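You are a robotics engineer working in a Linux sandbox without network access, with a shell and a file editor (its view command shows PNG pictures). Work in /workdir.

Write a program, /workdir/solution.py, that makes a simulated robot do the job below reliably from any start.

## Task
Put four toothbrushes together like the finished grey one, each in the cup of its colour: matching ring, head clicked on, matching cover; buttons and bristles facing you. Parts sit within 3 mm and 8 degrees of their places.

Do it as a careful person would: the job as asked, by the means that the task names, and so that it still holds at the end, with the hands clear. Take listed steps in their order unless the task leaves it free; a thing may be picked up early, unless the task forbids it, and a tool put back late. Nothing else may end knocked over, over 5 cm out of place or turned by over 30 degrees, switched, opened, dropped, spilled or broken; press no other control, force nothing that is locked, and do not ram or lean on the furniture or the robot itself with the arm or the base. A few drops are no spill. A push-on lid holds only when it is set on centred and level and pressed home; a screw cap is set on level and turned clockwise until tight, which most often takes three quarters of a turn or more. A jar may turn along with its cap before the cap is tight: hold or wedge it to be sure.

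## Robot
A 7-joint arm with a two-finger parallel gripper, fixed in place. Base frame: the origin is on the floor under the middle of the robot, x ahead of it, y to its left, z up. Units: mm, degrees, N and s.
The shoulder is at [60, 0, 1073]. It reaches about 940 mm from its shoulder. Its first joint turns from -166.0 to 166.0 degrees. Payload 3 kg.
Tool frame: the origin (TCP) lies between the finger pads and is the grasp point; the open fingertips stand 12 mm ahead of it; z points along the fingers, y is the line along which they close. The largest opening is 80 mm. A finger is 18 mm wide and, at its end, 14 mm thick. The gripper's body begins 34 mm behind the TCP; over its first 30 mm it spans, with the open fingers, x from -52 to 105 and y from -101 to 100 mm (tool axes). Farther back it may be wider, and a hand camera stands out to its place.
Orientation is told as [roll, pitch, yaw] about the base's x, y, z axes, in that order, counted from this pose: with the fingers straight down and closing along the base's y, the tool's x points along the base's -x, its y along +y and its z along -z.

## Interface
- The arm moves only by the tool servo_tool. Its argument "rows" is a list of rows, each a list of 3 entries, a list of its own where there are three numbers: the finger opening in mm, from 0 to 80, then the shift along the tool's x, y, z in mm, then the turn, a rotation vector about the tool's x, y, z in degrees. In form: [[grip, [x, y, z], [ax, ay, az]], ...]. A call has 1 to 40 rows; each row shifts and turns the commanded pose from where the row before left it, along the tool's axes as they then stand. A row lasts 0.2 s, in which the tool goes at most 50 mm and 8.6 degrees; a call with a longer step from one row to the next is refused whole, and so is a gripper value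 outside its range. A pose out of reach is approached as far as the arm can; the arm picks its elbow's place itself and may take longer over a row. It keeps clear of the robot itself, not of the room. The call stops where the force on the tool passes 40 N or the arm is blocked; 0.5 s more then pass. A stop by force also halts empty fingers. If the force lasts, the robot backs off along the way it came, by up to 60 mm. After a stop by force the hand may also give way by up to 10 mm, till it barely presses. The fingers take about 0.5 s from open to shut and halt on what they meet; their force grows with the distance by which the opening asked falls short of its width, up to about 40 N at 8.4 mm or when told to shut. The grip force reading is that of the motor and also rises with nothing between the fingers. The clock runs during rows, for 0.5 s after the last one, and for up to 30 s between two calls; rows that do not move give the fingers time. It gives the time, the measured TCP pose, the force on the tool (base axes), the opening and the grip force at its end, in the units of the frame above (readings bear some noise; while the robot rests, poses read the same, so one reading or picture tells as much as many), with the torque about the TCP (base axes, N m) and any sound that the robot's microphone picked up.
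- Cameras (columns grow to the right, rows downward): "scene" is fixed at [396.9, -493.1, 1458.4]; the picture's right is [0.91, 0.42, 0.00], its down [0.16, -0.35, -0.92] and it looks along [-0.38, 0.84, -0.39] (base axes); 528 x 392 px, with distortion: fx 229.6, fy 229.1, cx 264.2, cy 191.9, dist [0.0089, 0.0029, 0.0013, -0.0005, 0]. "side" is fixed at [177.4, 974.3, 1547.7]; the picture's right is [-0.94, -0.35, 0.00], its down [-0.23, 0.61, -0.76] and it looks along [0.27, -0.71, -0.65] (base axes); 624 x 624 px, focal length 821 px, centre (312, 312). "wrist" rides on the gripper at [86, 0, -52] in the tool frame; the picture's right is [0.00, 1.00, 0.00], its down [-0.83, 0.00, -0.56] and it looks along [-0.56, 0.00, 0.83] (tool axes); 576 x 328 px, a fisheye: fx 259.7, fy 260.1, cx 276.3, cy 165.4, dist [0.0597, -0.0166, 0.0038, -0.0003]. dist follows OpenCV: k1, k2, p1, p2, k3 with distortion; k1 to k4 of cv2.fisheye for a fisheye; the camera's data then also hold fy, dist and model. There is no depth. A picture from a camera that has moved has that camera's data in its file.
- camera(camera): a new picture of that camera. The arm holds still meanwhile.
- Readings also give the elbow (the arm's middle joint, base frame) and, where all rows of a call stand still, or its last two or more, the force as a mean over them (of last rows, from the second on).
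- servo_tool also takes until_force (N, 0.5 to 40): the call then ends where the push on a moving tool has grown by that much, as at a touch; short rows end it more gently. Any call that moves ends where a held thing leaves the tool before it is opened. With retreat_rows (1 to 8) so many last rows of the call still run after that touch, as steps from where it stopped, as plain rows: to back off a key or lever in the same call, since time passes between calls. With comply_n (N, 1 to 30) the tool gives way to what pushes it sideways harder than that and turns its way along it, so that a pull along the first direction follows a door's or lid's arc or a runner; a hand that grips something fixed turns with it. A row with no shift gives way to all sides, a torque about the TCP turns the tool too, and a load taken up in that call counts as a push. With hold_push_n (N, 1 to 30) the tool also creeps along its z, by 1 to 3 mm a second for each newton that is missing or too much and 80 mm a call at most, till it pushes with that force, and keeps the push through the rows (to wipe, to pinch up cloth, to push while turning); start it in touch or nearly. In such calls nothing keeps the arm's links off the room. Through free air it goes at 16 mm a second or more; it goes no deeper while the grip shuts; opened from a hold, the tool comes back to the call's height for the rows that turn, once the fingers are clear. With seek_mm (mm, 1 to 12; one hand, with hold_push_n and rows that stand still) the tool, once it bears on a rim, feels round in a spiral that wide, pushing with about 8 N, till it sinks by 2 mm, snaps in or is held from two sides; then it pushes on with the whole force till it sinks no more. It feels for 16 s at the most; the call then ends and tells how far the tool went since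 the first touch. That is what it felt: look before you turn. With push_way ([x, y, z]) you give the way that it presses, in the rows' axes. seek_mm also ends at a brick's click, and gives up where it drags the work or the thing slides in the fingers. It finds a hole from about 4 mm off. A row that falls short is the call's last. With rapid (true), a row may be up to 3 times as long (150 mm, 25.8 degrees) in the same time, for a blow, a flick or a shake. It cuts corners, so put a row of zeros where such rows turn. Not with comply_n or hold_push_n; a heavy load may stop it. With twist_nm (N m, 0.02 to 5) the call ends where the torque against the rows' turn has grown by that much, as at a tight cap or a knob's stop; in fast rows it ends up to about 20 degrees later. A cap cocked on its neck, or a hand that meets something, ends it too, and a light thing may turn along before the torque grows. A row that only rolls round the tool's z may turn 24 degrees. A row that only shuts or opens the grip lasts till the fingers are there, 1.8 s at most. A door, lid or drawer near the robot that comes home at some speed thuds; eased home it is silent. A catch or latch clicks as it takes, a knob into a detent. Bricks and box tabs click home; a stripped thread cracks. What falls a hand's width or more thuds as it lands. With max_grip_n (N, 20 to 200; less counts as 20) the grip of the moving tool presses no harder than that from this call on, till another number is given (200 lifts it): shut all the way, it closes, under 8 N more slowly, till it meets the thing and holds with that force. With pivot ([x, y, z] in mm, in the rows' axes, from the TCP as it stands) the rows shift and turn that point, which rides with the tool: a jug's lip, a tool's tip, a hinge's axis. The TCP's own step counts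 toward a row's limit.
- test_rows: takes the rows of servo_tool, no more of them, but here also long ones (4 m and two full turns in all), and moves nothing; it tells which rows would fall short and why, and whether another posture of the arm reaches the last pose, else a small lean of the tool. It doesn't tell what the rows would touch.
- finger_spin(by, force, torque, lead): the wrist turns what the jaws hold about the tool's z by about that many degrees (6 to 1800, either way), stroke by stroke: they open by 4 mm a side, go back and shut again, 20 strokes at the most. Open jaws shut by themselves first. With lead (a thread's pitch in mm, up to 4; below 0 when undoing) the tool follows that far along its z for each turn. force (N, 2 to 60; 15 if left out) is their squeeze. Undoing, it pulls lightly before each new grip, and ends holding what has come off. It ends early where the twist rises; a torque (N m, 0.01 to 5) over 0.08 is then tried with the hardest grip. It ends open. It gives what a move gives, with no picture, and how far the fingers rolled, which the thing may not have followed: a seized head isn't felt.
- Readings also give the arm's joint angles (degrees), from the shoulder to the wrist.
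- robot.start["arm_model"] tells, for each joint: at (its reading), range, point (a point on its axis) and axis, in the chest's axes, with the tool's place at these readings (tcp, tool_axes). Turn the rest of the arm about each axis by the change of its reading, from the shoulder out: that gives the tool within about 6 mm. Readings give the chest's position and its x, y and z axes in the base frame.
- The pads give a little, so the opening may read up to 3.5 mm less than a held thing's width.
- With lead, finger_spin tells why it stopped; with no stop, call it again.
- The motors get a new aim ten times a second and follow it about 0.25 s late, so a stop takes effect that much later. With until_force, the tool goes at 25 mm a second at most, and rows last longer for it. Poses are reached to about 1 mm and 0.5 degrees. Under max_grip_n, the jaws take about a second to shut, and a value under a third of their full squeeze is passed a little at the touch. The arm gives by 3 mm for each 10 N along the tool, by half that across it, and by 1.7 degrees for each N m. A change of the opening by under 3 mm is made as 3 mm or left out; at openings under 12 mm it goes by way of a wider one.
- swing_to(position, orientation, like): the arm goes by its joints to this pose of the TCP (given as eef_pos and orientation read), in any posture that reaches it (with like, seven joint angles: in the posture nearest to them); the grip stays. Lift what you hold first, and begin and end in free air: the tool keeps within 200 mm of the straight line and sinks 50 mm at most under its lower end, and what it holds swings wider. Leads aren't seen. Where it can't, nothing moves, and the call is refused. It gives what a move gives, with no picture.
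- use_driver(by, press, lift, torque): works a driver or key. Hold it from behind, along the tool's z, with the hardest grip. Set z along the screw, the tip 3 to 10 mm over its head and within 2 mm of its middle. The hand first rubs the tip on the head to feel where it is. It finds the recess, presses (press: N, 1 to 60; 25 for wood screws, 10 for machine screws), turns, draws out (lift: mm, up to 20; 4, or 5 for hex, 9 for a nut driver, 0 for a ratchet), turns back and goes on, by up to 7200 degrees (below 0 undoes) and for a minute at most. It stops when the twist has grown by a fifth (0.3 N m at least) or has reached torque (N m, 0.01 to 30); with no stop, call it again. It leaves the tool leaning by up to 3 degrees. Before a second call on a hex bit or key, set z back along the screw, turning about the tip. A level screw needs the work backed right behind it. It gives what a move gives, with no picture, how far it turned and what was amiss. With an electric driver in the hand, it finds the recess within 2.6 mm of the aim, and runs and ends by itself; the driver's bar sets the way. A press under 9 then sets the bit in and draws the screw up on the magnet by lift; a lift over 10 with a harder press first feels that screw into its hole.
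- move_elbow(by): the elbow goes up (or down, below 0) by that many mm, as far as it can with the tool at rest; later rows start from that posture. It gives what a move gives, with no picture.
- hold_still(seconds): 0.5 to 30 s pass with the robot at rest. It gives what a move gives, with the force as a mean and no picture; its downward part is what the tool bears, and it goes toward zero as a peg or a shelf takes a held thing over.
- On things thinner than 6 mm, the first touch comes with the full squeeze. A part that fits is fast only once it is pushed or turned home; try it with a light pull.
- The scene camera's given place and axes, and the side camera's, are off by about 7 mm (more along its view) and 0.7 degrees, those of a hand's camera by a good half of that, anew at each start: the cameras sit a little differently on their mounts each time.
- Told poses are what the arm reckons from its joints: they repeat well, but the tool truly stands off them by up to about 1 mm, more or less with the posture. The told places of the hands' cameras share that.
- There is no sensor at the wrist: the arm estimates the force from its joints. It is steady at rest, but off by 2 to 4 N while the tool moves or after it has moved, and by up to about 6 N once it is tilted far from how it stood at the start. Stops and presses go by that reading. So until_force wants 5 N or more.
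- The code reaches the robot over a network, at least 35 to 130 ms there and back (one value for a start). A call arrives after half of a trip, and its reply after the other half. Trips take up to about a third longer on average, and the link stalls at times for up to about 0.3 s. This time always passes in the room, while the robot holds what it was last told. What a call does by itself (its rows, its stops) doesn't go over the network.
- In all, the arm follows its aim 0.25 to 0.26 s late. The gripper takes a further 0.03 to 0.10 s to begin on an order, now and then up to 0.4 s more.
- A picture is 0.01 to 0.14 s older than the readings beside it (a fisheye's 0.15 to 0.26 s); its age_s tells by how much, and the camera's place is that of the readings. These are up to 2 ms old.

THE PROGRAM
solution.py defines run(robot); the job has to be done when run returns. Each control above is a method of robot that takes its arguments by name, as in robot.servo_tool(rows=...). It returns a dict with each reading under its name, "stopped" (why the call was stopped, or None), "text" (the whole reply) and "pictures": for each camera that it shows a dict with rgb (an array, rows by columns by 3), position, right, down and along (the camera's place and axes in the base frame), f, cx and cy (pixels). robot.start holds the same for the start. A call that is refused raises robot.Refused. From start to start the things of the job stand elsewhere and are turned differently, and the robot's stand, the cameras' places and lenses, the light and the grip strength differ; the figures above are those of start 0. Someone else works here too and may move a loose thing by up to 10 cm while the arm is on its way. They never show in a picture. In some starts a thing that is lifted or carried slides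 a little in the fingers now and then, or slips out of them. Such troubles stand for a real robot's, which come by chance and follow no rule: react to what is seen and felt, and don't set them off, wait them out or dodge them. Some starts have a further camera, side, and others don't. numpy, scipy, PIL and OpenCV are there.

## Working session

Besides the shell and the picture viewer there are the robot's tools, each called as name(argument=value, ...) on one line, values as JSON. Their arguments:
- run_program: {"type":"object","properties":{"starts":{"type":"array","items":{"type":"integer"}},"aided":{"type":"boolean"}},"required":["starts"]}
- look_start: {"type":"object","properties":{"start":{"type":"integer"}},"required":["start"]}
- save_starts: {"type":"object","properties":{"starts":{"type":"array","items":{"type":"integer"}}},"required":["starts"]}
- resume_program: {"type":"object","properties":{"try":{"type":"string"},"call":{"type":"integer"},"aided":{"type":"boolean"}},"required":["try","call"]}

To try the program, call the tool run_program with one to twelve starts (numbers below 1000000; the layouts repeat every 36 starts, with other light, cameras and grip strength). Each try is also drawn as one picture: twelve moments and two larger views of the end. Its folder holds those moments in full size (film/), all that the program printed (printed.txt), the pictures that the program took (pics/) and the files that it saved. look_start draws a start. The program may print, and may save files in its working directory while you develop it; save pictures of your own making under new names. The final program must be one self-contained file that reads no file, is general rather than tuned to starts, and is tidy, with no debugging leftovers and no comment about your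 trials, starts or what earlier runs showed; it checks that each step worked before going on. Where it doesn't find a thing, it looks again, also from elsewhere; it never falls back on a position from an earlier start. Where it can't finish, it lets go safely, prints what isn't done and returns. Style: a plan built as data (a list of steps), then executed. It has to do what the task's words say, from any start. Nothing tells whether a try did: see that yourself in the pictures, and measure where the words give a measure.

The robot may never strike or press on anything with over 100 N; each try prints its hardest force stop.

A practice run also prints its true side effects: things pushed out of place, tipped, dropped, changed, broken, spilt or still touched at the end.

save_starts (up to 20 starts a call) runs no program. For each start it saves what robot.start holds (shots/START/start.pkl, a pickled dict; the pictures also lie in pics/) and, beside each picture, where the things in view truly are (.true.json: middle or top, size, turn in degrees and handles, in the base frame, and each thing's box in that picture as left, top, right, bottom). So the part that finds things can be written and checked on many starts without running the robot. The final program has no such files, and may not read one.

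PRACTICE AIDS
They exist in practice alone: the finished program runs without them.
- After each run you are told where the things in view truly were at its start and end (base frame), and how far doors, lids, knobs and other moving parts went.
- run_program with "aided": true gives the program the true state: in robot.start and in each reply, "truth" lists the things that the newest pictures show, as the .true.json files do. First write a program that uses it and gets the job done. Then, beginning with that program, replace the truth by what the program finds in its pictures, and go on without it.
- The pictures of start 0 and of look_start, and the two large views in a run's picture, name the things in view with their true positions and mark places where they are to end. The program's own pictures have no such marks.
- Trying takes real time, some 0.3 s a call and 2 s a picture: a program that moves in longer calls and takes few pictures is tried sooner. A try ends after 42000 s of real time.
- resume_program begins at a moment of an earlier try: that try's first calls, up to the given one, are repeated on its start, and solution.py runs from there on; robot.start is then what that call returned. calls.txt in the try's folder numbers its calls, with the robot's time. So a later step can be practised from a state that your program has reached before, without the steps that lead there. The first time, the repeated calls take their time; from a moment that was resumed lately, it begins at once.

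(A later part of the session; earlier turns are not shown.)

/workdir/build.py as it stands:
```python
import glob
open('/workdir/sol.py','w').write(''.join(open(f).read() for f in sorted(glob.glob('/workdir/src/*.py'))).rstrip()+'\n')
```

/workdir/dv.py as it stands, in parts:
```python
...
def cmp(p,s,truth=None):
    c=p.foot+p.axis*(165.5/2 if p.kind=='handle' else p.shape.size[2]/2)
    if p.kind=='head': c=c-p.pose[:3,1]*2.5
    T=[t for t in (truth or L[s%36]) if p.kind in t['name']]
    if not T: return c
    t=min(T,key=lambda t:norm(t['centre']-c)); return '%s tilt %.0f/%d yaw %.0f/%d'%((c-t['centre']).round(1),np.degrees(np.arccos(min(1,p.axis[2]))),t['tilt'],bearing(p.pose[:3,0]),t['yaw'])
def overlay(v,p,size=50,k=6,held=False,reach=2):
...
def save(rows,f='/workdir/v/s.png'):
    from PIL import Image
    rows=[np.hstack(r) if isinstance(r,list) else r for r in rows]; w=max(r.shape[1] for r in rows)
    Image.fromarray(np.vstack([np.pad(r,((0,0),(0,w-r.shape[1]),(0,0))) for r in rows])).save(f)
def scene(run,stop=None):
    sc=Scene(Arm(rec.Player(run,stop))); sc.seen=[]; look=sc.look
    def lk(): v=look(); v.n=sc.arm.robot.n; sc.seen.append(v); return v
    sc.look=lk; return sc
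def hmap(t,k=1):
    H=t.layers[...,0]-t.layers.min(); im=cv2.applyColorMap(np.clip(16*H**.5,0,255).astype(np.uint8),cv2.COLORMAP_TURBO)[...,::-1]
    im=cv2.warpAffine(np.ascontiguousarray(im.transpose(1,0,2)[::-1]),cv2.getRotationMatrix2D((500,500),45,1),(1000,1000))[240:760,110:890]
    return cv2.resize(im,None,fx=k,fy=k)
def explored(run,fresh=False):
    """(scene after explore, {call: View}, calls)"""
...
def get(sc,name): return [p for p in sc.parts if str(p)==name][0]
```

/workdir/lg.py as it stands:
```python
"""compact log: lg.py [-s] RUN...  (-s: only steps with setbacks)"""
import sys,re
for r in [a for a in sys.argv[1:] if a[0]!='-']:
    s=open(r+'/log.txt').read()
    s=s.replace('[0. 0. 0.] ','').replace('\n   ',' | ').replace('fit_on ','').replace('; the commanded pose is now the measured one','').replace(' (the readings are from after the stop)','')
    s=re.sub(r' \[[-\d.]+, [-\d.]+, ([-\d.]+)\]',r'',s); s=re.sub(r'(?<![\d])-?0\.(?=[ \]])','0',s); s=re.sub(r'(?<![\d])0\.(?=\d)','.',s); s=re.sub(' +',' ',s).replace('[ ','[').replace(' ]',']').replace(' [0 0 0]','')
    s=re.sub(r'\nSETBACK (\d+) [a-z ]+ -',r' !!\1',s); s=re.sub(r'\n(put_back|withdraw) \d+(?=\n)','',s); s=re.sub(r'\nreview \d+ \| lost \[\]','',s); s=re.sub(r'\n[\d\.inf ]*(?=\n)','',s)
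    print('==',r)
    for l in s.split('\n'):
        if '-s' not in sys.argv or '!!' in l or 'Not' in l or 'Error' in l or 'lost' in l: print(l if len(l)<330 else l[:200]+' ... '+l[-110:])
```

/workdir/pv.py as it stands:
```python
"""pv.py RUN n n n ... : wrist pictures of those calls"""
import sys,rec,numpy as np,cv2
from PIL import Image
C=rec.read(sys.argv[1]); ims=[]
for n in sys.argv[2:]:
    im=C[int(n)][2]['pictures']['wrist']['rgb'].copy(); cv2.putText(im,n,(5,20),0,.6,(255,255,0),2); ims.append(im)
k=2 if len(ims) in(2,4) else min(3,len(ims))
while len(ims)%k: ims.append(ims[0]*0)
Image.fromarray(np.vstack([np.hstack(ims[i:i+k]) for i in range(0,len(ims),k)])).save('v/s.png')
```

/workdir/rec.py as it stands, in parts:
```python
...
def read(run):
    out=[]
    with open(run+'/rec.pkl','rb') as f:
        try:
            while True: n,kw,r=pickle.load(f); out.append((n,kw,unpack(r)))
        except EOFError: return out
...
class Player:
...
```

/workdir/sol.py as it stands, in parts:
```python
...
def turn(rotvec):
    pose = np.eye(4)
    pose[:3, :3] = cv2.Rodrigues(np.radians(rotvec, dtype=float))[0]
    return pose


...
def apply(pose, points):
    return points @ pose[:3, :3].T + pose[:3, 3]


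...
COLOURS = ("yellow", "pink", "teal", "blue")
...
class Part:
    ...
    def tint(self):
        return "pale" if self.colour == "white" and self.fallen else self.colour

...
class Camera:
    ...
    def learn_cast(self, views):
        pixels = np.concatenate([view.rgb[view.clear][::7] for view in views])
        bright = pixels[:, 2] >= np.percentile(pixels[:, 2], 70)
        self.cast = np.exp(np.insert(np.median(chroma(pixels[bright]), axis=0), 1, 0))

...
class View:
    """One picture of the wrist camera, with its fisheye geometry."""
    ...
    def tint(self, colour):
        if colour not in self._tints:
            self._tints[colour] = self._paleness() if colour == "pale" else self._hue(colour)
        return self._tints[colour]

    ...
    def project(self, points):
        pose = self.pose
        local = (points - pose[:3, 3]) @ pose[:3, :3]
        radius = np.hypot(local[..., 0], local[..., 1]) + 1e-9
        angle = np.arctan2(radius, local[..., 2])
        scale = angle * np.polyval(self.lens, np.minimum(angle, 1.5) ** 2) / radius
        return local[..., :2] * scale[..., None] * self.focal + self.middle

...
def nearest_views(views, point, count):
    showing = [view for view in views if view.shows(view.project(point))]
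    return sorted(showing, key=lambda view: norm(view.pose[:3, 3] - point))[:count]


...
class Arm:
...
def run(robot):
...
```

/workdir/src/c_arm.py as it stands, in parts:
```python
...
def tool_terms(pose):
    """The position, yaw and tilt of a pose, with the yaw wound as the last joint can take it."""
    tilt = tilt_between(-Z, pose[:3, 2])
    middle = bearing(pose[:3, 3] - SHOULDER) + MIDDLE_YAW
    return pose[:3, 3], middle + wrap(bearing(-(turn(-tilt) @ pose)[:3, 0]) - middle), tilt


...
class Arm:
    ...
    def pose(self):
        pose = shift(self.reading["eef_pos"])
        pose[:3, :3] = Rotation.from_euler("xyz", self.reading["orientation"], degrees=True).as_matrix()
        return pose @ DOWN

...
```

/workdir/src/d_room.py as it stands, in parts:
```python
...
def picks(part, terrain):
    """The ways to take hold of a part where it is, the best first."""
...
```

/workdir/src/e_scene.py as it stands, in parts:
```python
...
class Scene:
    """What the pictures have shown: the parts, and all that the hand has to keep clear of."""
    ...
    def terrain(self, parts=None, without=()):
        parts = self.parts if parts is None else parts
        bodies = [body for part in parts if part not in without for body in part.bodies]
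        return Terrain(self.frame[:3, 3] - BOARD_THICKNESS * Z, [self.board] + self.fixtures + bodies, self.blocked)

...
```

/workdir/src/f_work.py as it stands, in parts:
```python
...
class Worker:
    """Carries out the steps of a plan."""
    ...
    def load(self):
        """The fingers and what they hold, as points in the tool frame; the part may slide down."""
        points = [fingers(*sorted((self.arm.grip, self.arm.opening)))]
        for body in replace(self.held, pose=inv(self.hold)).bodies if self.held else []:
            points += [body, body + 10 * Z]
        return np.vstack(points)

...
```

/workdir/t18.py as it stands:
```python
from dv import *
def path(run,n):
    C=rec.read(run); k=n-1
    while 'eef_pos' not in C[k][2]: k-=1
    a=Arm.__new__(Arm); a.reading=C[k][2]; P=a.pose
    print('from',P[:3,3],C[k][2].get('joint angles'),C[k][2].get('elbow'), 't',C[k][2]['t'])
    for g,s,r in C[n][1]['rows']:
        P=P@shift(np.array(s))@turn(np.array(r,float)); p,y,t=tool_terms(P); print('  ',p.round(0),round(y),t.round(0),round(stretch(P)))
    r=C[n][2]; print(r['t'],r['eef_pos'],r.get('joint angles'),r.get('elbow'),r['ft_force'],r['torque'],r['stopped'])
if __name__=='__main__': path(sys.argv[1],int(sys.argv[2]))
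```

```bash
cd /workdir && python tl.py runs/020_start26; python - <<'E'
import rec
C=rec.read('runs/020_start26')
for c in C[-3:]: print(c[0], c[2].get('text'))
E
python lg.py runs/020_start0 runs/020_start1; cat rec.py
```

```text
0 start 0  t 0.0 [71.0, 533.8, 1154.0] [0.0, 0.0, 0.0] F [0.0, 0.0, 0.0] w 79.9 0.1  
1 servo 4  t 1.4 [71.1, 533.9, 1192.6] [0.0, 0.0, 0.0] F [-1.1, -0.9, 0.0] w 79.9 0.2  
2 servo 9  t 3.7 [71.1, 533.8, 1193.4] [0.1, 0.1, 43.7] F [0.2, -0.3, 0.2] w 79.9 0.1  
3 camera 
4 servo 15  t 7.3 [71.0, 533.5, 1193.7] [-0.3, 0.2, 133.9] F [-0.3, -0.7, -1.3] w 79.9 0.1  
5 camera 
6 servo 17  t 10.7 [-215.1, 483.7, 1194.8] [-0.1, 0.1, 156.9] F [-0.5, 1.3, -0.6] w 79.9 0.0  
servo_tool t: 7.3
eef_pos: [71.0, 533.5, 1193.7]
orientation: [-0.3, 0.2, 133.9]
ft_force: [-0.3, -0.7, -1.3]
mean force: [-0.39, -0.86, -1.06]
torque: [0.16, -0.07, 0.06]
gripper_width: 79.9
grasp_force: 0.1
joint angles: [73.7, -5.5, 14.5, 106.7, 1.1, 78.6, -46.0]
elbow: [54.0, 53.1, 1394.9]
joints allow a turn about the tool's z of: [160.0, -160.0]
chest position: [-0.0, 0.0, 1073.0]
chest axes: [[1.0, 0.0, 0.0], [0.0, 1.0, 0.0], [0.0, 0.0, 1.0]]
camera taken
servo_tool t: 10.7
eef_pos: [-215.1, 483.7, 1194.8]
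orientation: [-0.1, 0.1, 156.9]
ft_force: [-0.5, 1.3, -0.6]
torque: [-0.16, -0.11, -0.02]
gripper_width: 79.9
grasp_force: 0.0
joint angles: [116.8, -1.2, 2.8, 101.7, -0.1, 79.5, -37.2]
elbow: [22.1, 65.8, 1391.0]
out of reach, approached as far as the arm can: row 8 (row 8: the arm would meet the robot's body; short by 19.0 mm and 2.0 degrees)
joints allow a turn about the tool's z of: [150.0, -170.0]
chest position: [-0.0, 0.0, 1073.0]
chest axes: [[1.0, 0.0001, 0.0], [-0.0001, 1.0, 0.0], [0.0, 0.0, 1.0]]
== runs/020_start0
explore 0
bha:40 yha:24 pha:23 yri:8 tha:23 bri:20 bhe:8 pri:16 yhe:6 bco:22@2 tri:18 phe:7 yco:8 the:62@13 
blue handle blue 39 | grasp 40 134 [(0, 10), (0, 10)] | w 21.8 | short .6 | seen .58 [-.1 .1 -.2]
yellow handle yellow 57 | grasp 24 116 [(150, 40), (150, 40)] | w 24.0 | short .8 | seen .65 [-.3 .1 0]
set_aside blue cover 75 | elbow 77 35 | grasp 6 16 [(26, 0), (90, 0)] | w 17.5
pink handle pink 91 | grasp 23 116 [(135, 40), (135, 40)] | w 24.5 | short 1.0 | seen .75 [-.2 .1 .1]
yellow ring yellow 109 | grasp 8 14 [(90, 0), (90, 0)] | w 17.2 | track .73 [-.4 .2 0] | short .5 | seen .52 [-.1 -.1 1.3]
teal handle teal 126 | grasp 23 116 [(135, 40), (135, 40)] | w 24.5 | short .3 | seen .59 [-.1 -1.6 0]
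blue ring blue 144 | grasp 20 15 [(230, 10), (80, 10)] | w 17.2 | track .7 [-.7 .3 0] | short .5 | seen .53 [.2 .2 .2]
square blue 161 | track .8 [.1 0 0] | spin .4
white head blue 163 | grasp 6 68 [(45, 0), (45, 0)] | w 12.0 | track .48 [0 .1 0] | short 6.1 | short 6.0 | push 20 snap | seen .46 [-.2 -.3 .1]
pink ring pink 183 | grasp 16 15 [(40, 10), (-20, 10)] | w 17.5 | track .68 [.3 .1 0] | short .7 | seen .5 [-.1 .3 .7]
square yellow 200 | track .85 [-.2 .2 0] | spin -.3
white head yellow 202 | grasp 6 68 [(45, 0), (45, 0)] | w 12.0 | track .55 [.2 -.1 0] | short 6.7 | short 6.9 | push 20 snap | seen .52 [-.3 .1 .2]
blue cover blue 222 | grasp 7 16 [(0, 0), (135, 0)] | w 20.5 | short .6 | seen .98 [-.2 0 .6]
teal ring teal 242 | grasp 18 17 [(50, 0), (95, 0)] | w 18.0 | track .73 [-.9 -.3 0] | short .2 | seen .5 [.1 .1 .5]
square pink 259 | track .82 [-.1 .1 0] | spin .5
white head pink 261 | grasp 7 68 [(45, 0), (45, 0)] | w 12.0 | track .57 [-.1 .1 0] | short 6.3 | short 6.6 | push 20 snap | seen .46 [-.5 -.2 .1]
yellow cover yellow 281 | grasp 8 16 [(66, 0), (135, 0)] | w 20.5 | short .1 | seen .84 [0 -.2 .1] [0 0 1.]
set_aside white head 298 | grasp 24 68 [(45, 30), (90, 30)] | w 12.0 | hold .61 .5 [-2.3 .1 11.] [0 -3.1 0]
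review 314 | lost ['white head']
the:24@0 
set_aside white head 343 | grasp 99 73 [(87, 1), (90, 5)] | w 14.5
the:23@0 
set_aside white head 390 | elbow 77 52 | grasp 98 74 [(91, 1), (90, 0)] | w 14.5
the:24@0 
set_aside white head 438 | grasp 99 73 [(90, 4), (90, 5)] | w 14.5
pco:45@0 
set_aside pink cover 485 | grasp 34 23 [(233, 20), (90, 20)] !!493 something is in the way of the fingers
review 493 | elbow 95 45 | lost []
pco:45@0 
set_aside pink cover 523 | grasp 34 16 [(203, 30), (90, 30)] | w 25.2
pink cover pink 538 | grasp 6 16 [(150, 0), (135, 0)] | w 20.5 | short .2 | seen .86 [0 -.5 0]
Not done: the teal brush lacks its head, cover.

== runs/020_start1
explore 0
bha:40 yha:23 bri:29 pha:23 yri:16 bhe:8 tha:23 yhe:6 bco:9 tri:24 yco:37@6 the:6 tco:8 pri:0 
blue handle blue 39 | grasp 40 134 [(0, 10), (0, 10)] | w 21.6 | short .9 | seen .6 [.7 -1. -.4]
yellow handle yellow 57 | grasp 23 116 [(120, 40), (120, 40)] | w 24.1 | short 1.0 | seen .63 [-.4 -.4 0]
blue ring blue 75 | grasp 29 15 [(210, 10), (180, 10)] | w 17.1 | track .66 [-.4 -.9 0] | short .7 | seen .51 [-.1 .1 -.1]
pink handle pink 92 | grasp 23 116 [(120, 40), (120, 40)] | w 24.1 | short .4 | seen .73 [-.6 -.7 .2]
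yellow ring yellow 110 | grasp 16 16 [(220, 20), (-35, 20)] | w 17.9 | track .55 [.1 -.3 0] | short 2.2 | seen .55 [0 .1 1.6]
square blue 128 | track .75 [-.2 .3 0] | spin -.3
white head blue 130 | grasp 8 68 [(45, 0), (45, 0)] | w 12.0 | track .52 [0 .1 0] | short 6.6 | short 6.4 | push 20 snap | seen .48 [-.1 -.1 .1]
set_aside yellow cover 150 | elbow 100 47 !!158 there is no room to grasp it
tha:23 yhe:6 bco:9 tri:24 the:5 tco:8 pri:0 
teal handle teal 187 | grasp 23 116 [(120, 40), (120, 40)] | w 24.1 | short -.1 | seen .7 [0 -.4 -.2]
square yellow 205 | track .86 [-.1 .2 0] | spin -.5
white head yellow 207 | grasp 6 68 [(45, 0), (45, 0)] | w 12.0 | track .68 [.2 -.1 0] | short 12.2 | short 7.0 | push 20 snap | seen .45 [-.4 -.6 -.3]
blue cover blue 227 | grasp 9 16 [(91, 0), (135, 0)] | w 20.7 | short .3 | seen .96 [-.1 0 0]
teal ring teal 244 | grasp 24 16 [(45, 20), (95, 20)] | w 18.2 | track .7 [-.2 .1 0] | short .6 | seen .47 [-.1 -.1 .9]
square teal 261 | track .79 [.1 .1 0] | spin .2
white head teal 263 | grasp 5 68 [(45, 0), (45, 0)] | w 12.0 | track .59 [.1 -.2 0] | short 6.9 | short 6.3 | push 20 snap | seen .46 [-.1 .2 .2]
teal cover teal 283 !!288 it is not where it was
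review 288 | lost ['teal cover']
tco:13 pri:0 
teal cover teal 317 | grasp 13 23 [(-39, 10), (135, 10)] | w 20.7 | short -1.0 | seen 1.0 [-.1 .1 -1.2]
pri:0 
pri:0 
pri:0 
pri:0 
pri:0 
pri:0 
pri:0 
review 537 | elbow 82 42 | lost []
yco:0 
yco:0 
yco:0 
review 625 | elbow 76 43 | lost []
yco:0 
yco:0 
yco:0 
review 713 | elbow 81 42 | lost []
yco:0 
Not done: the yellow brush lacks its cover.
Not done: the pink brush lacks its ring, head, cover.

"""dev only: record a try's replies, or play them back offline"""
import pickle,cv2,numpy as np,copy
def pack(r):
    r=dict(r); r['pictures']={k:dict(v,rgb=cv2.imencode('.png',np.ascontiguousarray(v['rgb']))[1]) for k,v in r.get('pictures',{}).items() if k=='wrist'}; return r
def unpack(r):
    for v in r['pictures'].values(): v['rgb']=cv2.imdecode(v['rgb'],1)
    return r
class Recorder:
    def __init__(s,robot):
        s.robot=robot; s.start=robot.start; s.Refused=robot.Refused; s.f=open('rec.pkl','wb'); s.n=0; s.put('start',{},robot.start)
    def put(s,name,kw,r): pickle.dump((name,kw,pack(r)),s.f); s.f.flush()
    def __getattr__(s,name):
        def call(**kw):
            r=getattr(s.robot,name)(**kw); s.n+=1; s.put(name,kw,r); s.last=r; return r
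        return call
def read(run):
    out=[]
    with open(run+'/rec.pkl','rb') as f:
        try:
            while True: n,kw,r=pickle.load(f); out.append((n,kw,unpack(r)))
        except EOFError: return out
class End(BaseException): pass
class Player:
    class Refused(Exception): pass
    def __init__(s,run,stop=None): s.calls=read(run)[:stop]; s.start=s.calls[0][2]; s.n=0
    def __getattr__(s,name):
        if name.startswith('__'): raise AttributeError(name)
        def call(**kw):
            s.n+=1
            if s.n>=len(s.calls) or s.calls[s.n][0]!=name: raise End(f'call {s.n} {name}')
            s.last=s.calls[s.n][2]; return s.last
        return call
```

```bash
cd /workdir && python pv.py runs/020_start26 3 5 && python t18.py runs/020_start26 6 | tail -20; python -c "
import pickle
L=pickle.load(open('layouts.pkl','rb'))
for t in L[26]: print(t['name'],t['centre'])"
```

```text
from [  71.   533.5 1193.7] [73.7, -5.5, 14.5, 106.7, 1.1, 78.6, -46.0] [54.0, 53.1, 1394.9] t 7.3
   [  33.  527. 1194.] 137 [ 0. -0.  0.] 548
   [  -5.  520. 1194.] 140 [ 0. -0.  0.] 546
   [ -43.  514. 1194.] 143 [ 0. -0.  0.] 545
   [ -82.  507. 1194.] 146 [ 0. -0.  0.] 547
   [-120.  500. 1193.] 149 [ 0. -0.  0.] 552
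   [-158.  494. 1193.] 152 [ 0. -0.  0.] 558
   [-196.  487. 1193.] 155 [ 0. -0.  0.] 567
   [-234.  481. 1193.] 159 [ 0. -0.  0.] 577
   [-272.  474. 1193.] 162 [ 0. -0.  0.] 590
   [-310.  467. 1193.] 165 [ 0. -0.  0.] 605
   [-349.  461. 1193.] 168 [ 0. -0.  0.] 621
   [-387.  454. 1193.] 171 [ 0. -0.  0.] 639
   [-425.  448. 1193.] 174 [ 0. -0.  0.] 659
   [-463.  441. 1193.] 177 [ 0.  0. -0.] 680
   [-463.  441. 1193.] 177 [ 0.  0. -0.] 680
   [-463.  441. 1193.] 177 [ 0.  0. -0.] 680
   [-463.  441. 1193.] 177 [ 0.  0. -0.] 680
10.7 [-215.1, 483.7, 1194.8] [116.8, -1.2, 2.8, 101.7, -0.1, 79.5, -37.2] [22.1, 65.8, 1391.0] [-0.5, 1.3, -0.6] [-0.16, -0.11, -0.02] None
toothbrush handle [538.0, 506.0, 950.0]
marker ring [436.0, 479.0, 872.0]
bristle cover [716.0, 378.0, 874.0]
toothbrush handle [498.0, 545.0, 950.0]
marker ring [415.0, 345.0, 864.0]
bristle cover [382.0, 389.0, 874.0]
toothbrush handle [459.0, 585.0, 950.0]
marker ring [484.0, 383.0, 872.0]
bristle cover [535.0, 365.0, 870.0]
toothbrush handle [578.0, 466.0, 950.0]
marker ring [349.0, 429.0, 864.0]
bristle cover [581.0, 519.0, 874.0]
brush head [420.0, 546.0, 910.0]
brush head [460.0, 507.0, 910.0]
brush head [499.0, 467.0, 910.0]
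brush head [539.0, 428.0, 910.0]
```

View /workdir/v/s.png

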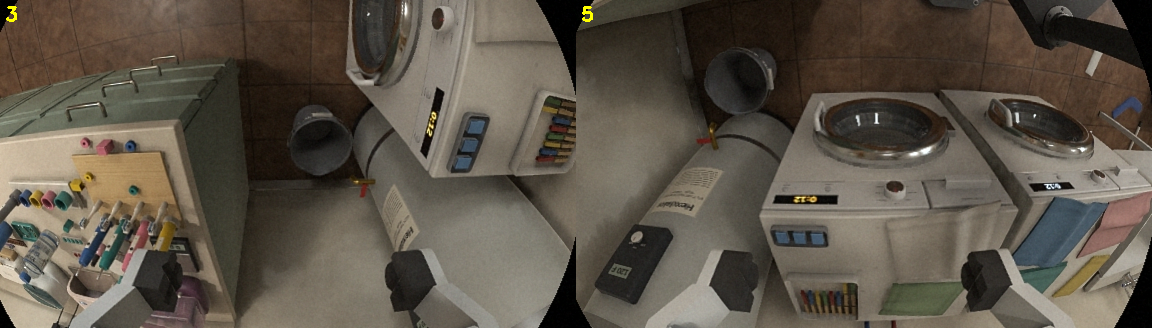

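```bash
cd /workdir && ls runs | tr '\n' ' '; ls *.py | tr '\n' ' '; cat t24.py; python tl.py runs/020_start0 298 316; grep -l "L\[" t*.py
```

```text
003_start11 004_start3 005_start3 006_start3 007_start3 008_start11 008_start2 008_start34 008_start8 009_start3 010_start13 010_start19 010_start23 011_start3 012_start3 013_start3 014_start5 014_start6 014_start7 014_start9 015_start11 015_start2 015_start7 015_start9 016_start9 017_start9 018_start9 019_start11 019_start2 019_start9 020_start0 020_start1 020_start19 020_start26 020_start34 020_start8 build.py cal0.py col.py crop.py devlib.py devsolution.py dv.py ed.py exp.py fing.py fit0.py lg.py orth.py pv.py rec.py sheet.py sol.py solution.py summ.py t1.py t10.py t11.py t12.py t13.py t14.py t15.py t16.py t17.py t18.py t19.py t2.py t20.py t21.py t22.py t23.py t24.py t25.py t26.py t27.py t3.py t4.py t5.py t6.py t7.py t8.py t9.py tl.py vis0.py from dv import *
for run in sys.argv[1:]:
    sc,V,C=explored(run,True); t0=time.time(); plan=make_plan(sc,Counter()); print(round(time.time()-t0))
    for s in plan:
        if s.action==Worker.set_aside:
            p=s.arguments[0]; t0=time.time(); m=sc.moves(p,sc.resting_poses(p))
            print('  ',p,round(np.degrees(np.arccos(min(1,p.axis[2])))),round(time.time()-t0),[(round(x.cost),x.hold[:3,3].round(0),[(round(t[1]), round(norm(t[2]))) for t in (tool_terms(p.pose@x.hold),tool_terms(x.goal@x.hold))],round(x.goal[2,2],2)) for x in m[:1]])
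            if m: p.pose=levelled(replace(p,pose=m[0].goal)).pose
        if s.action==Worker.fit_on:
            p,c=s.arguments; sc.loose.remove(p); p.pose=p.seat_on(sc.stacks[c][-1]); sc.stacks[c].append(p)
298 camera 
      298 bristle cover [ 595.  347. 1092.] {'yaw': 135.0, 'tilt': 2}
299 test_rows 
300 servo 28  t 603.3 [470.0, 499.8, 979.1] [-0.4, 0.2, -25.0] F [0.2, -0.6, 1.6] w 24.5 0.1  
301 camera 
302 servo 24  t 609.0 [469.8, 499.6, 985.0] [-0.2, 29.7, 45.0] F [0.1, 1.2, 0.1] w 24.5 0.1  
303 camera 
304 servo 9 6 t 611.5 [469.4, 500.4, 960.0] [0.0, 30.2, 45.1] F [0.7, 1.3, 1.6] w 24.5 0.0  
305 servo 9 6 t 613.9 [469.3, 500.2, 935.2] [0.0, 30.2, 45.1] F [0.8, 1.8, 1.1] w 24.5 0.1  
306 servo 4  t 615.9 [469.3, 499.9, 935.9] [-0.1, 30.0, 45.0] F [0.2, 1.4, 3.6] w 12.0 20.1  
307 servo 4  t 617.2 [469.3, 500.0, 935.9] [0.0, 30.0, 45.1] F [0.2, 1.5, 3.6] w 12.0 39.7  
308 servo 8  t 619.4 [469.5, 500.2, 985.4] [-0.1, 30.0, 45.0] F [1.2, 2.2, 0.4] w 12.0 40.2  
309 camera 
      309 brush head [469. 498. 959.] {'yaw': -45.0, 'tilt': 0}
310 servo 14  t 623.2 [292.3, 551.2, 986.2] [-0.1, 29.9, 89.9] F [0.8, 1.5, -0.2] w 12.0 40.2  
311 camera 
      311 brush head [293. 549. 960.] {'yaw': 0.0, 'tilt': 0}
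312 servo 16 6 t 627.2 [293.1, 553.7, 938.7] [0.3, 32.9, 90.5] F [0.7, 0.1, 1.3] w 12.0 40.4  
313 servo 4  t 628.8 [293.1, 553.7, 938.8] [0.3, 32.9, 90.5] F [0.8, 0.1, 1.3] w 24.0 0.3  
314 servo 8  t 631.0 [293.1, 553.9, 989.1] [0.2, 32.9, 90.5] F [0.9, 1.2, 1.6] w 24.0 0.1  
315 servo 10  t 633.8 [292.9, 554.4, 1156.5] [0.2, 0.1, 90.2] F [0.6, -0.2, 0.9] w 24.0 0.1  
316 servo 9  t 636.2 [263.0, 529.1, 1157.4] [-0.3, -0.2, 45.3] F [1.1, -0.1, 1.0] w 80.0 0.0  
t1.py
t2.py
t9.py
```

```bash
cd /workdir && cat > t30.py <<'E'
from dv import *
rows=[]
for r in ('runs/020_start0','runs/020_start1'):
    sc,V,C=explored(r)
    rows.append(hmap(sc.terrain()))
    print(r,len(sc.fixtures),[(str(p),apply(inv(sc.frame),p.foot).round(0)) for p in sc.loose if p.small])
save(rows)
E
python t30.py
```

```text
runs/020_start0 57 [('yellow cover', array([-142., -170.,   -8.])), ('pink cover', array([12., 74., -9.])), ('teal cover', array([  65., -156.,   -8.])), ('blue cover', array([68., 58., -9.])), ('yellow ring', array([-189., -125.,    0.])), ('pink ring', array([ -89., -156.,   -8.])), ('teal ring', array([-190., -167.,   -8.])), ('blue ring', array([-95.,  74.,  -9.]))]
runs/020_start1 53 [('yellow cover', array([16.,  2.,  4.])), ('pink cover', array([-229., -116.,    0.])), ('teal cover', array([-189., -103.,   -0.])), ('blue cover', array([  12., -148.,   -8.])), ('yellow ring', array([112.,  44.,  -9.])), ('pink ring', array([-65.,  75.,  -6.])), ('teal ring', array([-149., -150.,   -8.])), ('blue ring', array([-91., -70.,  -0.]))]
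```

View /workdir/v/s.png

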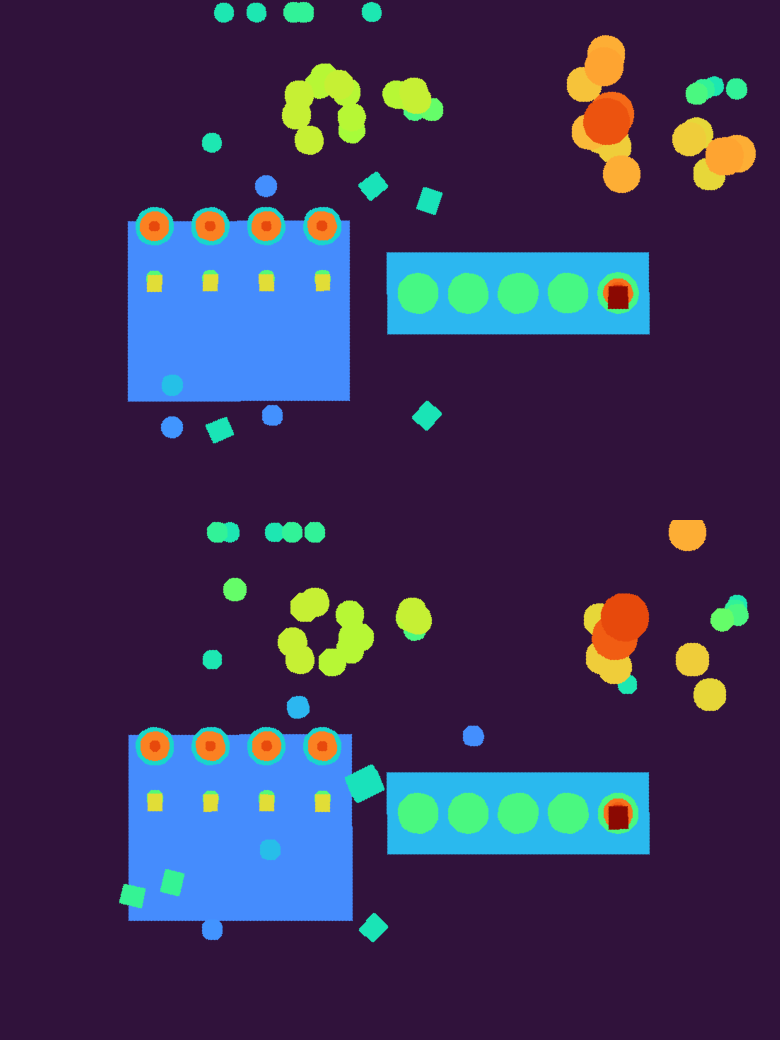

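```bash
cd /workdir && grep -h "hold" runs/01[3-9]*/log.txt runs/020*/log.txt | head -30; cat > t31.py <<'E'
from dv import *
sc,V,C=explored('runs/020_start1')
for n in ('pink ring','yellow cover'):
    p=get(sc,n); print(p,p.match,cmp(p,1))
    cups=[s[0] for s in sc.stacks.values()]
    t=sc.terrain(cups)
    w=picks(p,t); print([(round(x.cost),x.hold[:3,3].round(0),[(round(t[1]), round(norm(t[2]))) for t in (tool_terms(p.pose@x.hold),)]) for x in w[:4]])
print([ (t['name'],t['centre'],t['tilt'],t['yaw']) for t in L[1] if 'ring' in t['name'] or 'cover' in t['name']])
p=get(sc,'pink ring'); q=get(sc,'yellow cover')
vs=[v for n,v in V.items() if n<39]
save([[overlay(v,p,50,4) for v in nearest_views(vs,p.centre,7)],[overlay(V[n],q,90,4) for n in V if 150<n<159]])
E
python t31.py; python tl.py runs/020_start1 150 160
```

```text
   hold 0.58 [ 1.1 -0.   7.4] [ 0.  -0.2 -0. ]
   hold 0.53 [ 0.5  0.  -0.2] [ 0.   0.5 -0. ]
   hold 0.66 [1.3 0.  0.5] [-0.   1.2  0. ]
   hold 0.57 [ 0.3  0.1 -0.2] [ 0.   0.3 -0. ]
   hold 0.77 [ 0.   0.  -0.1] [-0.   0.5 -0. ]
   hold 0.99 [ 0.   0.  -0.3] [-0.  -0.2  0. ]
   hold 0.87 [ 0.   0.  -0.1] [-0.   0.1 -0. ]
   hold 0.66 [-0.1  0.  -0.4] [-0.  -0.2  0. ]
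   hold 0.91 [-0.2  0.  -0.8] [ 0.  -0.5 -0. ]
   hold 1.0 [-0.1  0.1 -0.4] [ 0.  -0.4  0. ]
   hold 0.98 [-0.2  0.1 -0.3] [ 0.  -0.5 -0. ]
   hold 0.98 [-0.2  0.1 -0.2] [ 0.  -0.7  0. ]
   hold 0.71 [-0.1  0.1 -0.3] [-0.  0.  0.]
   hold 0.93 [ 0.   0.  -0.3] [-0.   0.1 -0. ]
   hold 0.86 [-0.2  0.  -1. ] [-0.  -0.5  0. ]
   hold 0.86 [ 0.3  0.1 -1.4] [-0.  0. -0.]
   hold 0.97 [-0.2  0.1 -0.7] [ 0.  -0.3  0. ]
   hold 0.89 [ 0.   0.1 -0.7] [-0.   0.1  0. ]
   hold 0.9 [-0.2  0.2 -1.2] [-0.  -0.5  0. ]
   hold 0.87 [0.  0.  0.1] [-0.  -0.1  0. ]
   hold 0.89 [-0.2  0.2  0.6] [ 0. -0.  0.]
   hold 0.76 [ 0.   0.1 -0.6] [-0.  -0.1  0. ]
   hold 0.96 [-0.3  0.2  0.3] [ 0.  -0.7  0. ]
   hold 1.0 [-0.1  0.3 -0.6] [-0.  -0.2  0. ]
   hold 0.65 [-1.9  0.   2.5] [-0.   0.5  0. ]
   hold 0.89 [ 0.  -0.1 -0.2] [-0.   0.2  0. ]
   hold 0.96 [-0.1  0.   0.3] [-0.  -0.2  0. ]
   hold 0.8 [-3.5  0.1  5.8] [ 0.  -0.1  0. ]
   hold 0.72 [-0.1  0.  -0.2] [ 0.   0.1 -0. ]
   hold 0.92 [0.  0.1 0. ] [ 0.  -0.1  0. ]
pink ring 0.6947542653425007 [ 0.1 -0.8  0.5] tilt 46/0 yaw -11/-134
[]
yellow cover 0.7316247936124596 [-0.6 -0.1 -0.4] tilt 85/92 yaw 81/-104
[(19, array([-12.,   0.,  24.]), [(-22, 26)]), (19, array([-12.,   0.,  24.]), [(158, 26)]), (25, array([-13.,   0.,  24.]), [(-21, 26)]), (25, array([-13.,   0.,  24.]), [(159, 26)])]
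[('marker ring', [299.0, 413.0, 864.0], 0, 89.0), ('bristle cover', [304.0, 475.0, 882.0], 0, 122.0), ('marker ring', [517.0, 511.0, 864.0], 0, -134.0), ('bristle cover', [267.0, 494.0, 882.0], 0, 33.0), ('marker ring', [621.0, 366.0, 864.0], 0, 142.0), ('bristle cover', [511.0, 409.0, 873.0], 92, -104.0), ('marker ring', [397.0, 429.0, 872.0], 0, -40.0), ('bristle cover', [414.0, 301.0, 874.0], 0, 92.0)]
150 camera 
      150 brush head [ 630.  242. 1062.] {'yaw': -45.0, 'tilt': 0}
151 test_rows 
152 servo 25  t 315.8 [510.6, 409.3, 928.8] [0.1, 0.1, 160.6] F [-0.1, 1.8, -1.4] w 33.0 0.0  
153 camera 
154 servo 33  t 323.3 [510.9, 408.5, 929.4] [0.2, -0.2, -19.5] F [0.2, 0.5, -0.6] w 33.0 0.1  
155 camera 
156 move_ 0  t 324.8 [510.7, 409.2, 929.2] [0.2, -0.2, -19.5] F [-0.1, 1.6, -0.1] w 33.0 0.1  
157 servo 10  t 327.5 [500.6, 407.2, 934.2] [25.4, 0.9, -21.6] F [-0.7, 1.2, -1.1] w 33.0 0.1  
158 camera 
159 servo 11  t 331.1 [500.1, 406.0, 1157.8] [0.2, 0.0, -22.1] F [0.0, 0.3, 0.4] w 33.0 0.1  
160 servo 12  t 334.1 [263.2, 457.8, 1156.6] [0.0, -0.2, 45.0] F [0.5, 2.2, 0.1] w 79.5 0.1  
```

View /workdir/v/s.png

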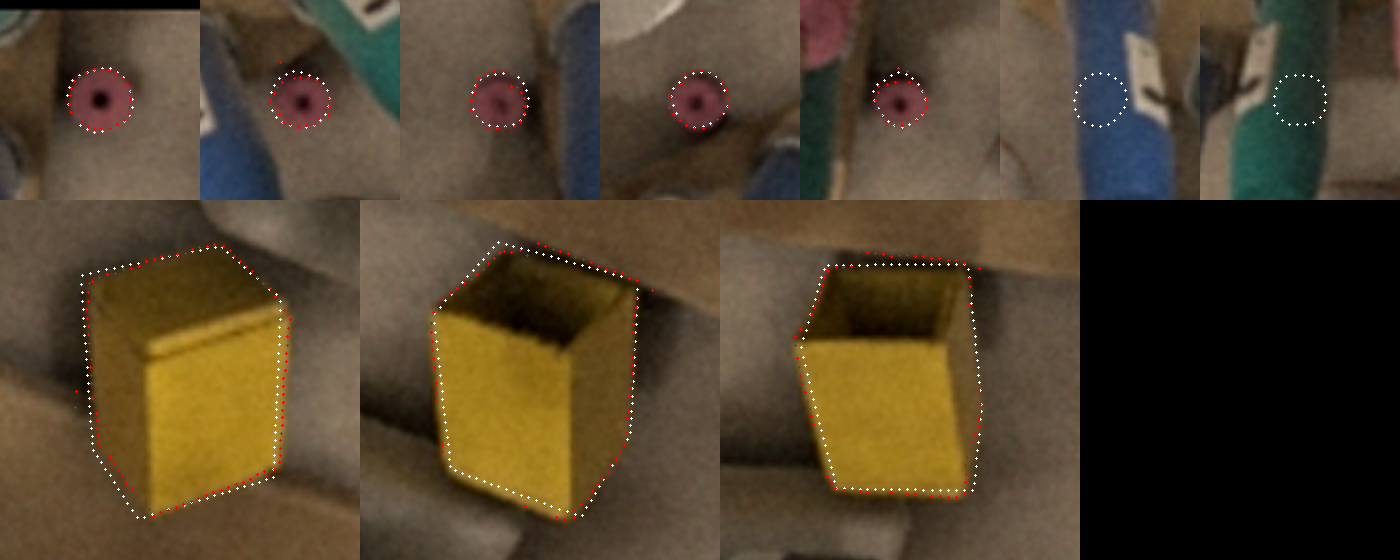

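```bash
cd /workdir && cat >> dv.py <<'E'
def replay(run,stop):
    """the worker as it was when call `stop` was due (cached)"""
    import os; f=f'{run}/w{stop}.pkl'
    if not os.path.exists(f):
        keep=[]; init=Worker.__init__
        def spy(s,r): init(s,r); keep.append(s)
        Worker.__init__=spy
        try: sol.run(rec.Player(run,stop))
        except rec.End as e: print('end',e)
        w=keep[0]; w.arm.robot=None; [v._tints.clear() for v in w.scene.first_sight[0]]; pickle.dump(w,open(f,'wb'))
    return pickle.load(open(f,'rb'))
def show(p,w,n=3): return [(round(x.cost),x.hold[:3,3].round(0),[(round(t[1]), round(norm(t[2]))) for t in [tool_terms(g@x.hold) for g in (p.pose,x.goal) if g is not None]]) for x in w[:n]]
E
cat > t31.py <<'E'
from dv import *
w=replay('runs/020_start1',159); sc=w.scene
p=get(sc,'yellow cover'); print(p,p.match,cmp(p,1),p.pose)
t=sc.terrain(without=[p]); print(show(p,picks(p,t)))
print(show(p,picks(p,sc.terrain([]))))
save([hmap(sc.terrain(),2)[200:900,200:1400]])
E
python t31.py | tail -12
```

```text
set_aside yellow cover 150
   elbow 100 47
SETBACK 158 set aside yellow cover - there is no room to grasp it
put_back 158
review 158
end call 159 servo_tool
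yellow cover 0.858534322820037 [-0.8 -0.8 -0.5] tilt 88/92 yaw 66/-104 [[  0.2    0.29   0.94 496.75]
 [  0.44   0.83  -0.35 413.19]
 [ -0.87   0.48   0.04 871.91]
 [  0.     0.     0.     1.  ]]
[]
[]
```

View /workdir/v/s.png

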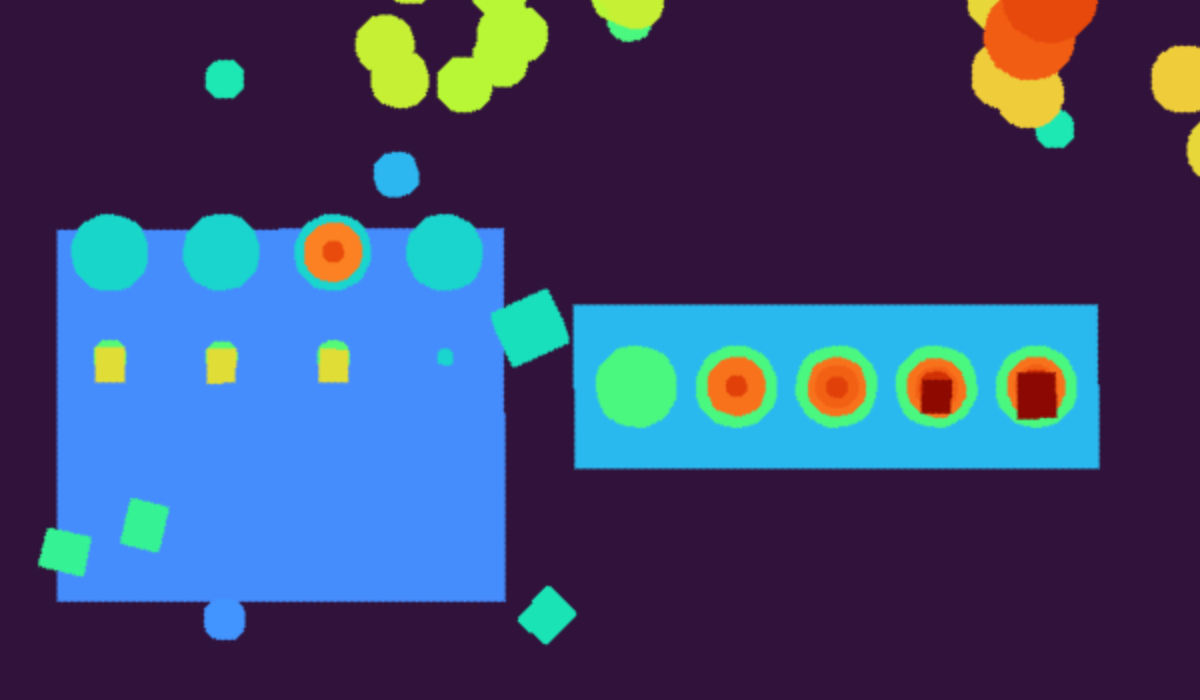

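```bash
cd /workdir && grep -E "hold [0-9.]+ [0-9.]+ \[" runs/*/log.txt | cut -c6-110; cat > t32.py <<'E'
from dv import *
seen=set()
for r in sorted(glob.glob('runs/0*')):
    s=int(r.split('start')[1])
    import os
    if s in seen or not os.path.exists(r+'/rec.pkl') or int(r[5:8])<10: continue
    C=rec.read(r)[:8]
    if C[3][0]!='camera' or C[5][0]!='camera' or 'wrist' not in C[0][2]['pictures']: continue
    seen.add(s)
    sc=Scene(Arm(rec.Player(r,8))); G=[View(C[k][2]['pictures']['wrist'],80,sc.camera) for k in (3,5)]
    sc.camera.learn_cast(G)
    true=np.mean([t['centre'] for t in L[s%36] if 'handle' in t['name']],0)
    def speckle(v,c): return cv2.morphologyEx(v.tint(c),cv2.MORPH_TOPHAT,np.ones((19,19)))*v.clear
    out=[]
    for f in (lambda v:np.min([cv2.GaussianBlur(v.tint(c)*v.clear,(0,0),14) for c in COLOURS],0),
              lambda v:np.min([cv2.GaussianBlur(speckle(v,c),(0,0),14) for c in COLOURS],0),
              lambda v:np.min([cv2.GaussianBlur(speckle(v,c)**2,(0,0),14) for c in COLOURS],0),
              lambda v:np.min([cv2.GaussianBlur(speckle(v,c)**3,(0,0),22) for c in COLOURS],0)):
        m=np.array([f(v) for v in G]); yy,xx=np.mgrid[:328,:576]
        near=np.array([np.hypot(xx-v.project(true)[0],yy-v.project(true)[1])<130 for v in G])
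        out.append('%.3f/%.3f'%(m[near].max(),m[~near].max()))
    print(s,C[0][2]['eef_pos'],G[0].project(true).round(),*out)
E
python t32.py; python - <<'E'
import glob,pickle,numpy as np
P=[pickle.load(open(f,'rb')) for f in glob.glob('/workdir/shots/*/start.pkl')]
e=np.array([p['eef_pos'] for p in P]); print(len(e),e.min(0),e.max(0))
L=pickle.load(open('/workdir/layouts.pkl','rb'))
c=np.array([np.mean([t['centre'] for t in L[s] if 'handle' in t['name']],0) for s in range(36)]); print(c.min(0),c.max(0))
E
```

```text
019_start11/log.txt:   hold 0.81 0.17 [-0.   0.1  2.4] [ 0.  -0.2 -0. ]
019_start11/log.txt:   hold 0.52 0.04 [-0.8  0.  23.5] [ 0. -1. -0.]
019_start11/log.txt:   hold 0.84 0.77 [0.1 0.  1.9] [-0.   0.1  0. ]
019_start11/log.txt:   hold 0.3 0.16 [-0.   0.1 21. ] [ 0.  -0.1  0. ]
019_start9/log.txt:   hold 0.52 0.13 [-0.9  0.1 19.9] [ 0.  -1.1  0. ]
020_start0/log.txt:   hold 0.61 0.5 [-2.3  0.1 11. ] [ 0.  -3.1 -0. ]
020_start19/log.txt:   hold 0.3 0.29 [1.4 0.1 0.8] [0. 2. 0.]
020_start19/log.txt:   hold 0.61 0.08 [-0.   0.1 23. ] [ 0.  -0.1 -0. ]
020_start19/log.txt:   hold 0.58 0.05 [-0.8  0.  24.9] [ 0.  -1.1 -0. ]
020_start19/log.txt:   hold 1.0 0.64 [ 0.   0.3 -2. ] [0. 0. 0.]
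020_start34/log.txt:   hold 0.73 0.69 [-0.   0.   1.9] [ 0. -0. -0.]
020_start34/log.txt:   hold 0.95 0.58 [-0.   0.1 -3.3] [ 0.  -0.1  0. ]
020_start8/log.txt:   hold 0.78 0.59 [0.6 0.2 1.7] [0.  2.7 0. ]
13 [381.1, -1.1, 1170.3] [570. -61.] 0.040/0.026 0.040/0.026 0.037/0.024 0.037/0.033
19 [368.9, 401.5, 1164.0] [333. 224.] 0.053/0.057 0.053/0.041 0.050/0.035 0.039/0.026
23 [-3.2, 415.1, 1142.9] [160. 263.] 0.058/0.034 0.058/0.034 0.055/0.032 0.040/0.038
3 [272.0, 378.3, 1157.4] [332. 221.] 0.013/0.018 0.013/0.018 0.010/0.017 0.016/0.021
5 [304.7, 377.8, 1146.5] [297. 227.] 0.020/0.021 0.020/0.021 0.018/0.020 0.025/0.017
6 [382.4, 121.6, 1130.9] [541. 121.] 0.016/0.012 0.016/0.012 0.012/0.012 0.027/0.026
7 [260.9, 377.3, 1150.5] [380. 243.] 0.010/0.025 0.010/0.025 0.008/0.023 0.018/0.044
9 [425.1, 272.6, 1103.5] [489.  62.] 0.017/0.004 0.017/0.004 0.016/0.003 0.038/0.016
11 [176.6, 487.6, 1197.3] [214. 229.] 0.045/0.041 0.045/0.040 0.041/0.024 0.050/0.041
2 [284.5, 397.1, 1145.7] [299. 218.] 0.014/0.015 0.014/0.015 0.012/0.014 0.018/0.011
0 [68.0, 436.0, 1138.3] [207. 273.] 0.055/0.033 0.055/0.033 0.052/0.032 0.040/0.039
1 [373.4, 189.1, 1152.0] [508.  96.] 0.024/0.009 0.024/0.009 0.022/0.008 0.030/0.026
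26 [71.0, 533.8, 1154.0] [125. 247.] 0.064/0.066 0.064/0.061 0.061/0.024 0.040/0.012
34 [456.7, 40.5, 1184.1] [581. -32.] 0.017/0.016 0.017/0.016 0.012/0.013 0.026/0.022
8 [454.1, 148.1, 1192.0] [557.  -9.] 0.029/0.016 0.029/0.016 0.027/0.013 0.039/0.024
36 [  -3.2   -9.  1103.5] [ 495.5  547.4 1211.3]
[412.  419.5 950. ] [589. 646. 950.]
```

```bash
cd /workdir && python - <<'E'
s=open('t32.py').read()
s=s.replace("near=np.array([np.hypot(xx-v.project(true)[0],yy-v.project(true)[1])<130 for v in G])",
"near=np.array([cv2.fillConvexPoly(np.zeros((328,576),np.uint8),cv2.convexHull(v.project(true+apply(turn(-45*Z),box(np.linspace(-180,480,9),np.linspace(-260,200,9),(-80,60)))).astype(np.int32)),1)>0 for v in G])")
s=s.replace("speckle(v,c)**3,(0,0),22","speckle(v,c)**2,(0,0),20")
open('t32.py','w').write(s)
E
python t32.py
```

```text
13 [381.1, -1.1, 1170.3] [570. -61.] 0.040/0.002 0.040/0.002 0.037/0.001 0.036/0.001
19 [368.9, 401.5, 1164.0] [333. 224.] 0.057/0.001 0.053/0.001 0.050/0.000 0.042/0.000
23 [-3.2, 415.1, 1142.9] [160. 263.] 0.058/0.006 0.058/0.006 0.055/0.002 0.047/0.001
3 [272.0, 378.3, 1157.4] [332. 221.] 0.018/0.003 0.018/0.003 0.017/0.001 0.023/0.001
5 [304.7, 377.8, 1146.5] [297. 227.] 0.021/0.000 0.021/0.000 0.020/0.000 0.021/0.000
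6 [382.4, 121.6, 1130.9] [541. 121.] 0.016/0.006 0.016/0.006 0.012/0.004 0.025/0.004
7 [260.9, 377.3, 1150.5] [380. 243.] 0.025/0.001 0.025/0.001 0.023/0.000 0.043/0.001
9 [425.1, 272.6, 1103.5] [489.  62.] 0.017/0.001 0.017/0.001 0.016/0.000 0.036/0.000
11 [176.6, 487.6, 1197.3] [214. 229.] 0.045/0.041 0.045/0.040 0.041/0.015 0.053/0.012
2 [284.5, 397.1, 1145.7] [299. 218.] 0.015/0.000 0.015/0.000 0.014/0.000 0.014/0.000
0 [68.0, 436.0, 1138.3] [207. 273.] 0.055/0.009 0.055/0.009 0.052/0.003 0.047/0.002
1 [373.4, 189.1, 1152.0] [508.  96.] 0.024/0.001 0.024/0.001 0.022/0.000 0.026/0.001
26 [71.0, 533.8, 1154.0] [125. 247.] 0.064/0.066 0.064/0.061 0.061/0.024 0.045/0.025
34 [456.7, 40.5, 1184.1] [581. -32.] 0.017/0.001 0.017/0.001 0.013/0.000 0.025/0.000
8 [454.1, 148.1, 1192.0] [557.  -9.] 0.029/0.004 0.029/0.004 0.027/0.002 0.040/0.004
```

```bash
cd /workdir && python - <<'E'
s=open('t32.py').read()
i=s.index("    def speckle"); j=s.index("        m=np.array")
s=s[:i]+'''    def speckle(v,c,k=21): return cv2.morphologyEx(cv2.GaussianBlur(v.tint(c),(0,0),2),cv2.MORPH_TOPHAT,np.ones((k,k)))**2*v.clear
    out=[]
    for f in (lambda v:np.min([cv2.GaussianBlur(speckle(v,c),(0,0),16) for c in COLOURS],0),
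              lambda v:np.min([cv2.GaussianBlur(speckle(v,c,15),(0,0),16) for c in COLOURS],0),
              lambda v:10*np.min([cv2.GaussianBlur(speckle(v,c),(0,0),16) for c in COLOURS],0)*cv2.GaussianBlur(v.tint('wood')**2*v.clear,(0,0),50)):
'''+s[j:]
open('t32.py','w').write(s)
E
python t32.py
```

```text
13 [381.1, -1.1, 1170.3] [570. -61.] 0.025/0.000 0.014/0.000 0.009/0.000
19 [368.9, 401.5, 1164.0] [333. 224.] 0.032/0.000 0.017/0.000 0.027/0.000
23 [-3.2, 415.1, 1142.9] [160. 263.] 0.041/0.000 0.028/0.000 0.018/0.000
3 [272.0, 378.3, 1157.4] [332. 221.] 0.014/0.000 0.005/0.000 0.010/0.000
5 [304.7, 377.8, 1146.5] [297. 227.] 0.013/0.000 0.008/0.000 0.023/0.000
6 [382.4, 121.6, 1130.9] [541. 121.] 0.013/0.002 0.008/0.001 0.016/0.000
7 [260.9, 377.3, 1150.5] [380. 243.] 0.022/0.000 0.007/0.000 0.021/0.000
9 [425.1, 272.6, 1103.5] [489.  62.] 0.018/0.000 0.009/0.000 0.030/0.000
11 [176.6, 487.6, 1197.3] [214. 229.] 0.035/0.008 0.021/0.005 0.023/0.001
2 [284.5, 397.1, 1145.7] [299. 218.] 0.010/0.000 0.005/0.000 0.021/0.000
0 [68.0, 436.0, 1138.3] [207. 273.] 0.039/0.001 0.024/0.001 0.017/0.000
1 [373.4, 189.1, 1152.0] [508.  96.] 0.018/0.000 0.016/0.000 0.043/0.000
26 [71.0, 533.8, 1154.0] [125. 247.] 0.037/0.008 0.032/0.004 0.028/0.001
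34 [456.7, 40.5, 1184.1] [581. -32.] 0.013/0.000 0.007/0.000 0.006/0.000
8 [454.1, 148.1, 1192.0] [557.  -9.] 0.024/0.001 0.013/0.001 0.026/0.000
```

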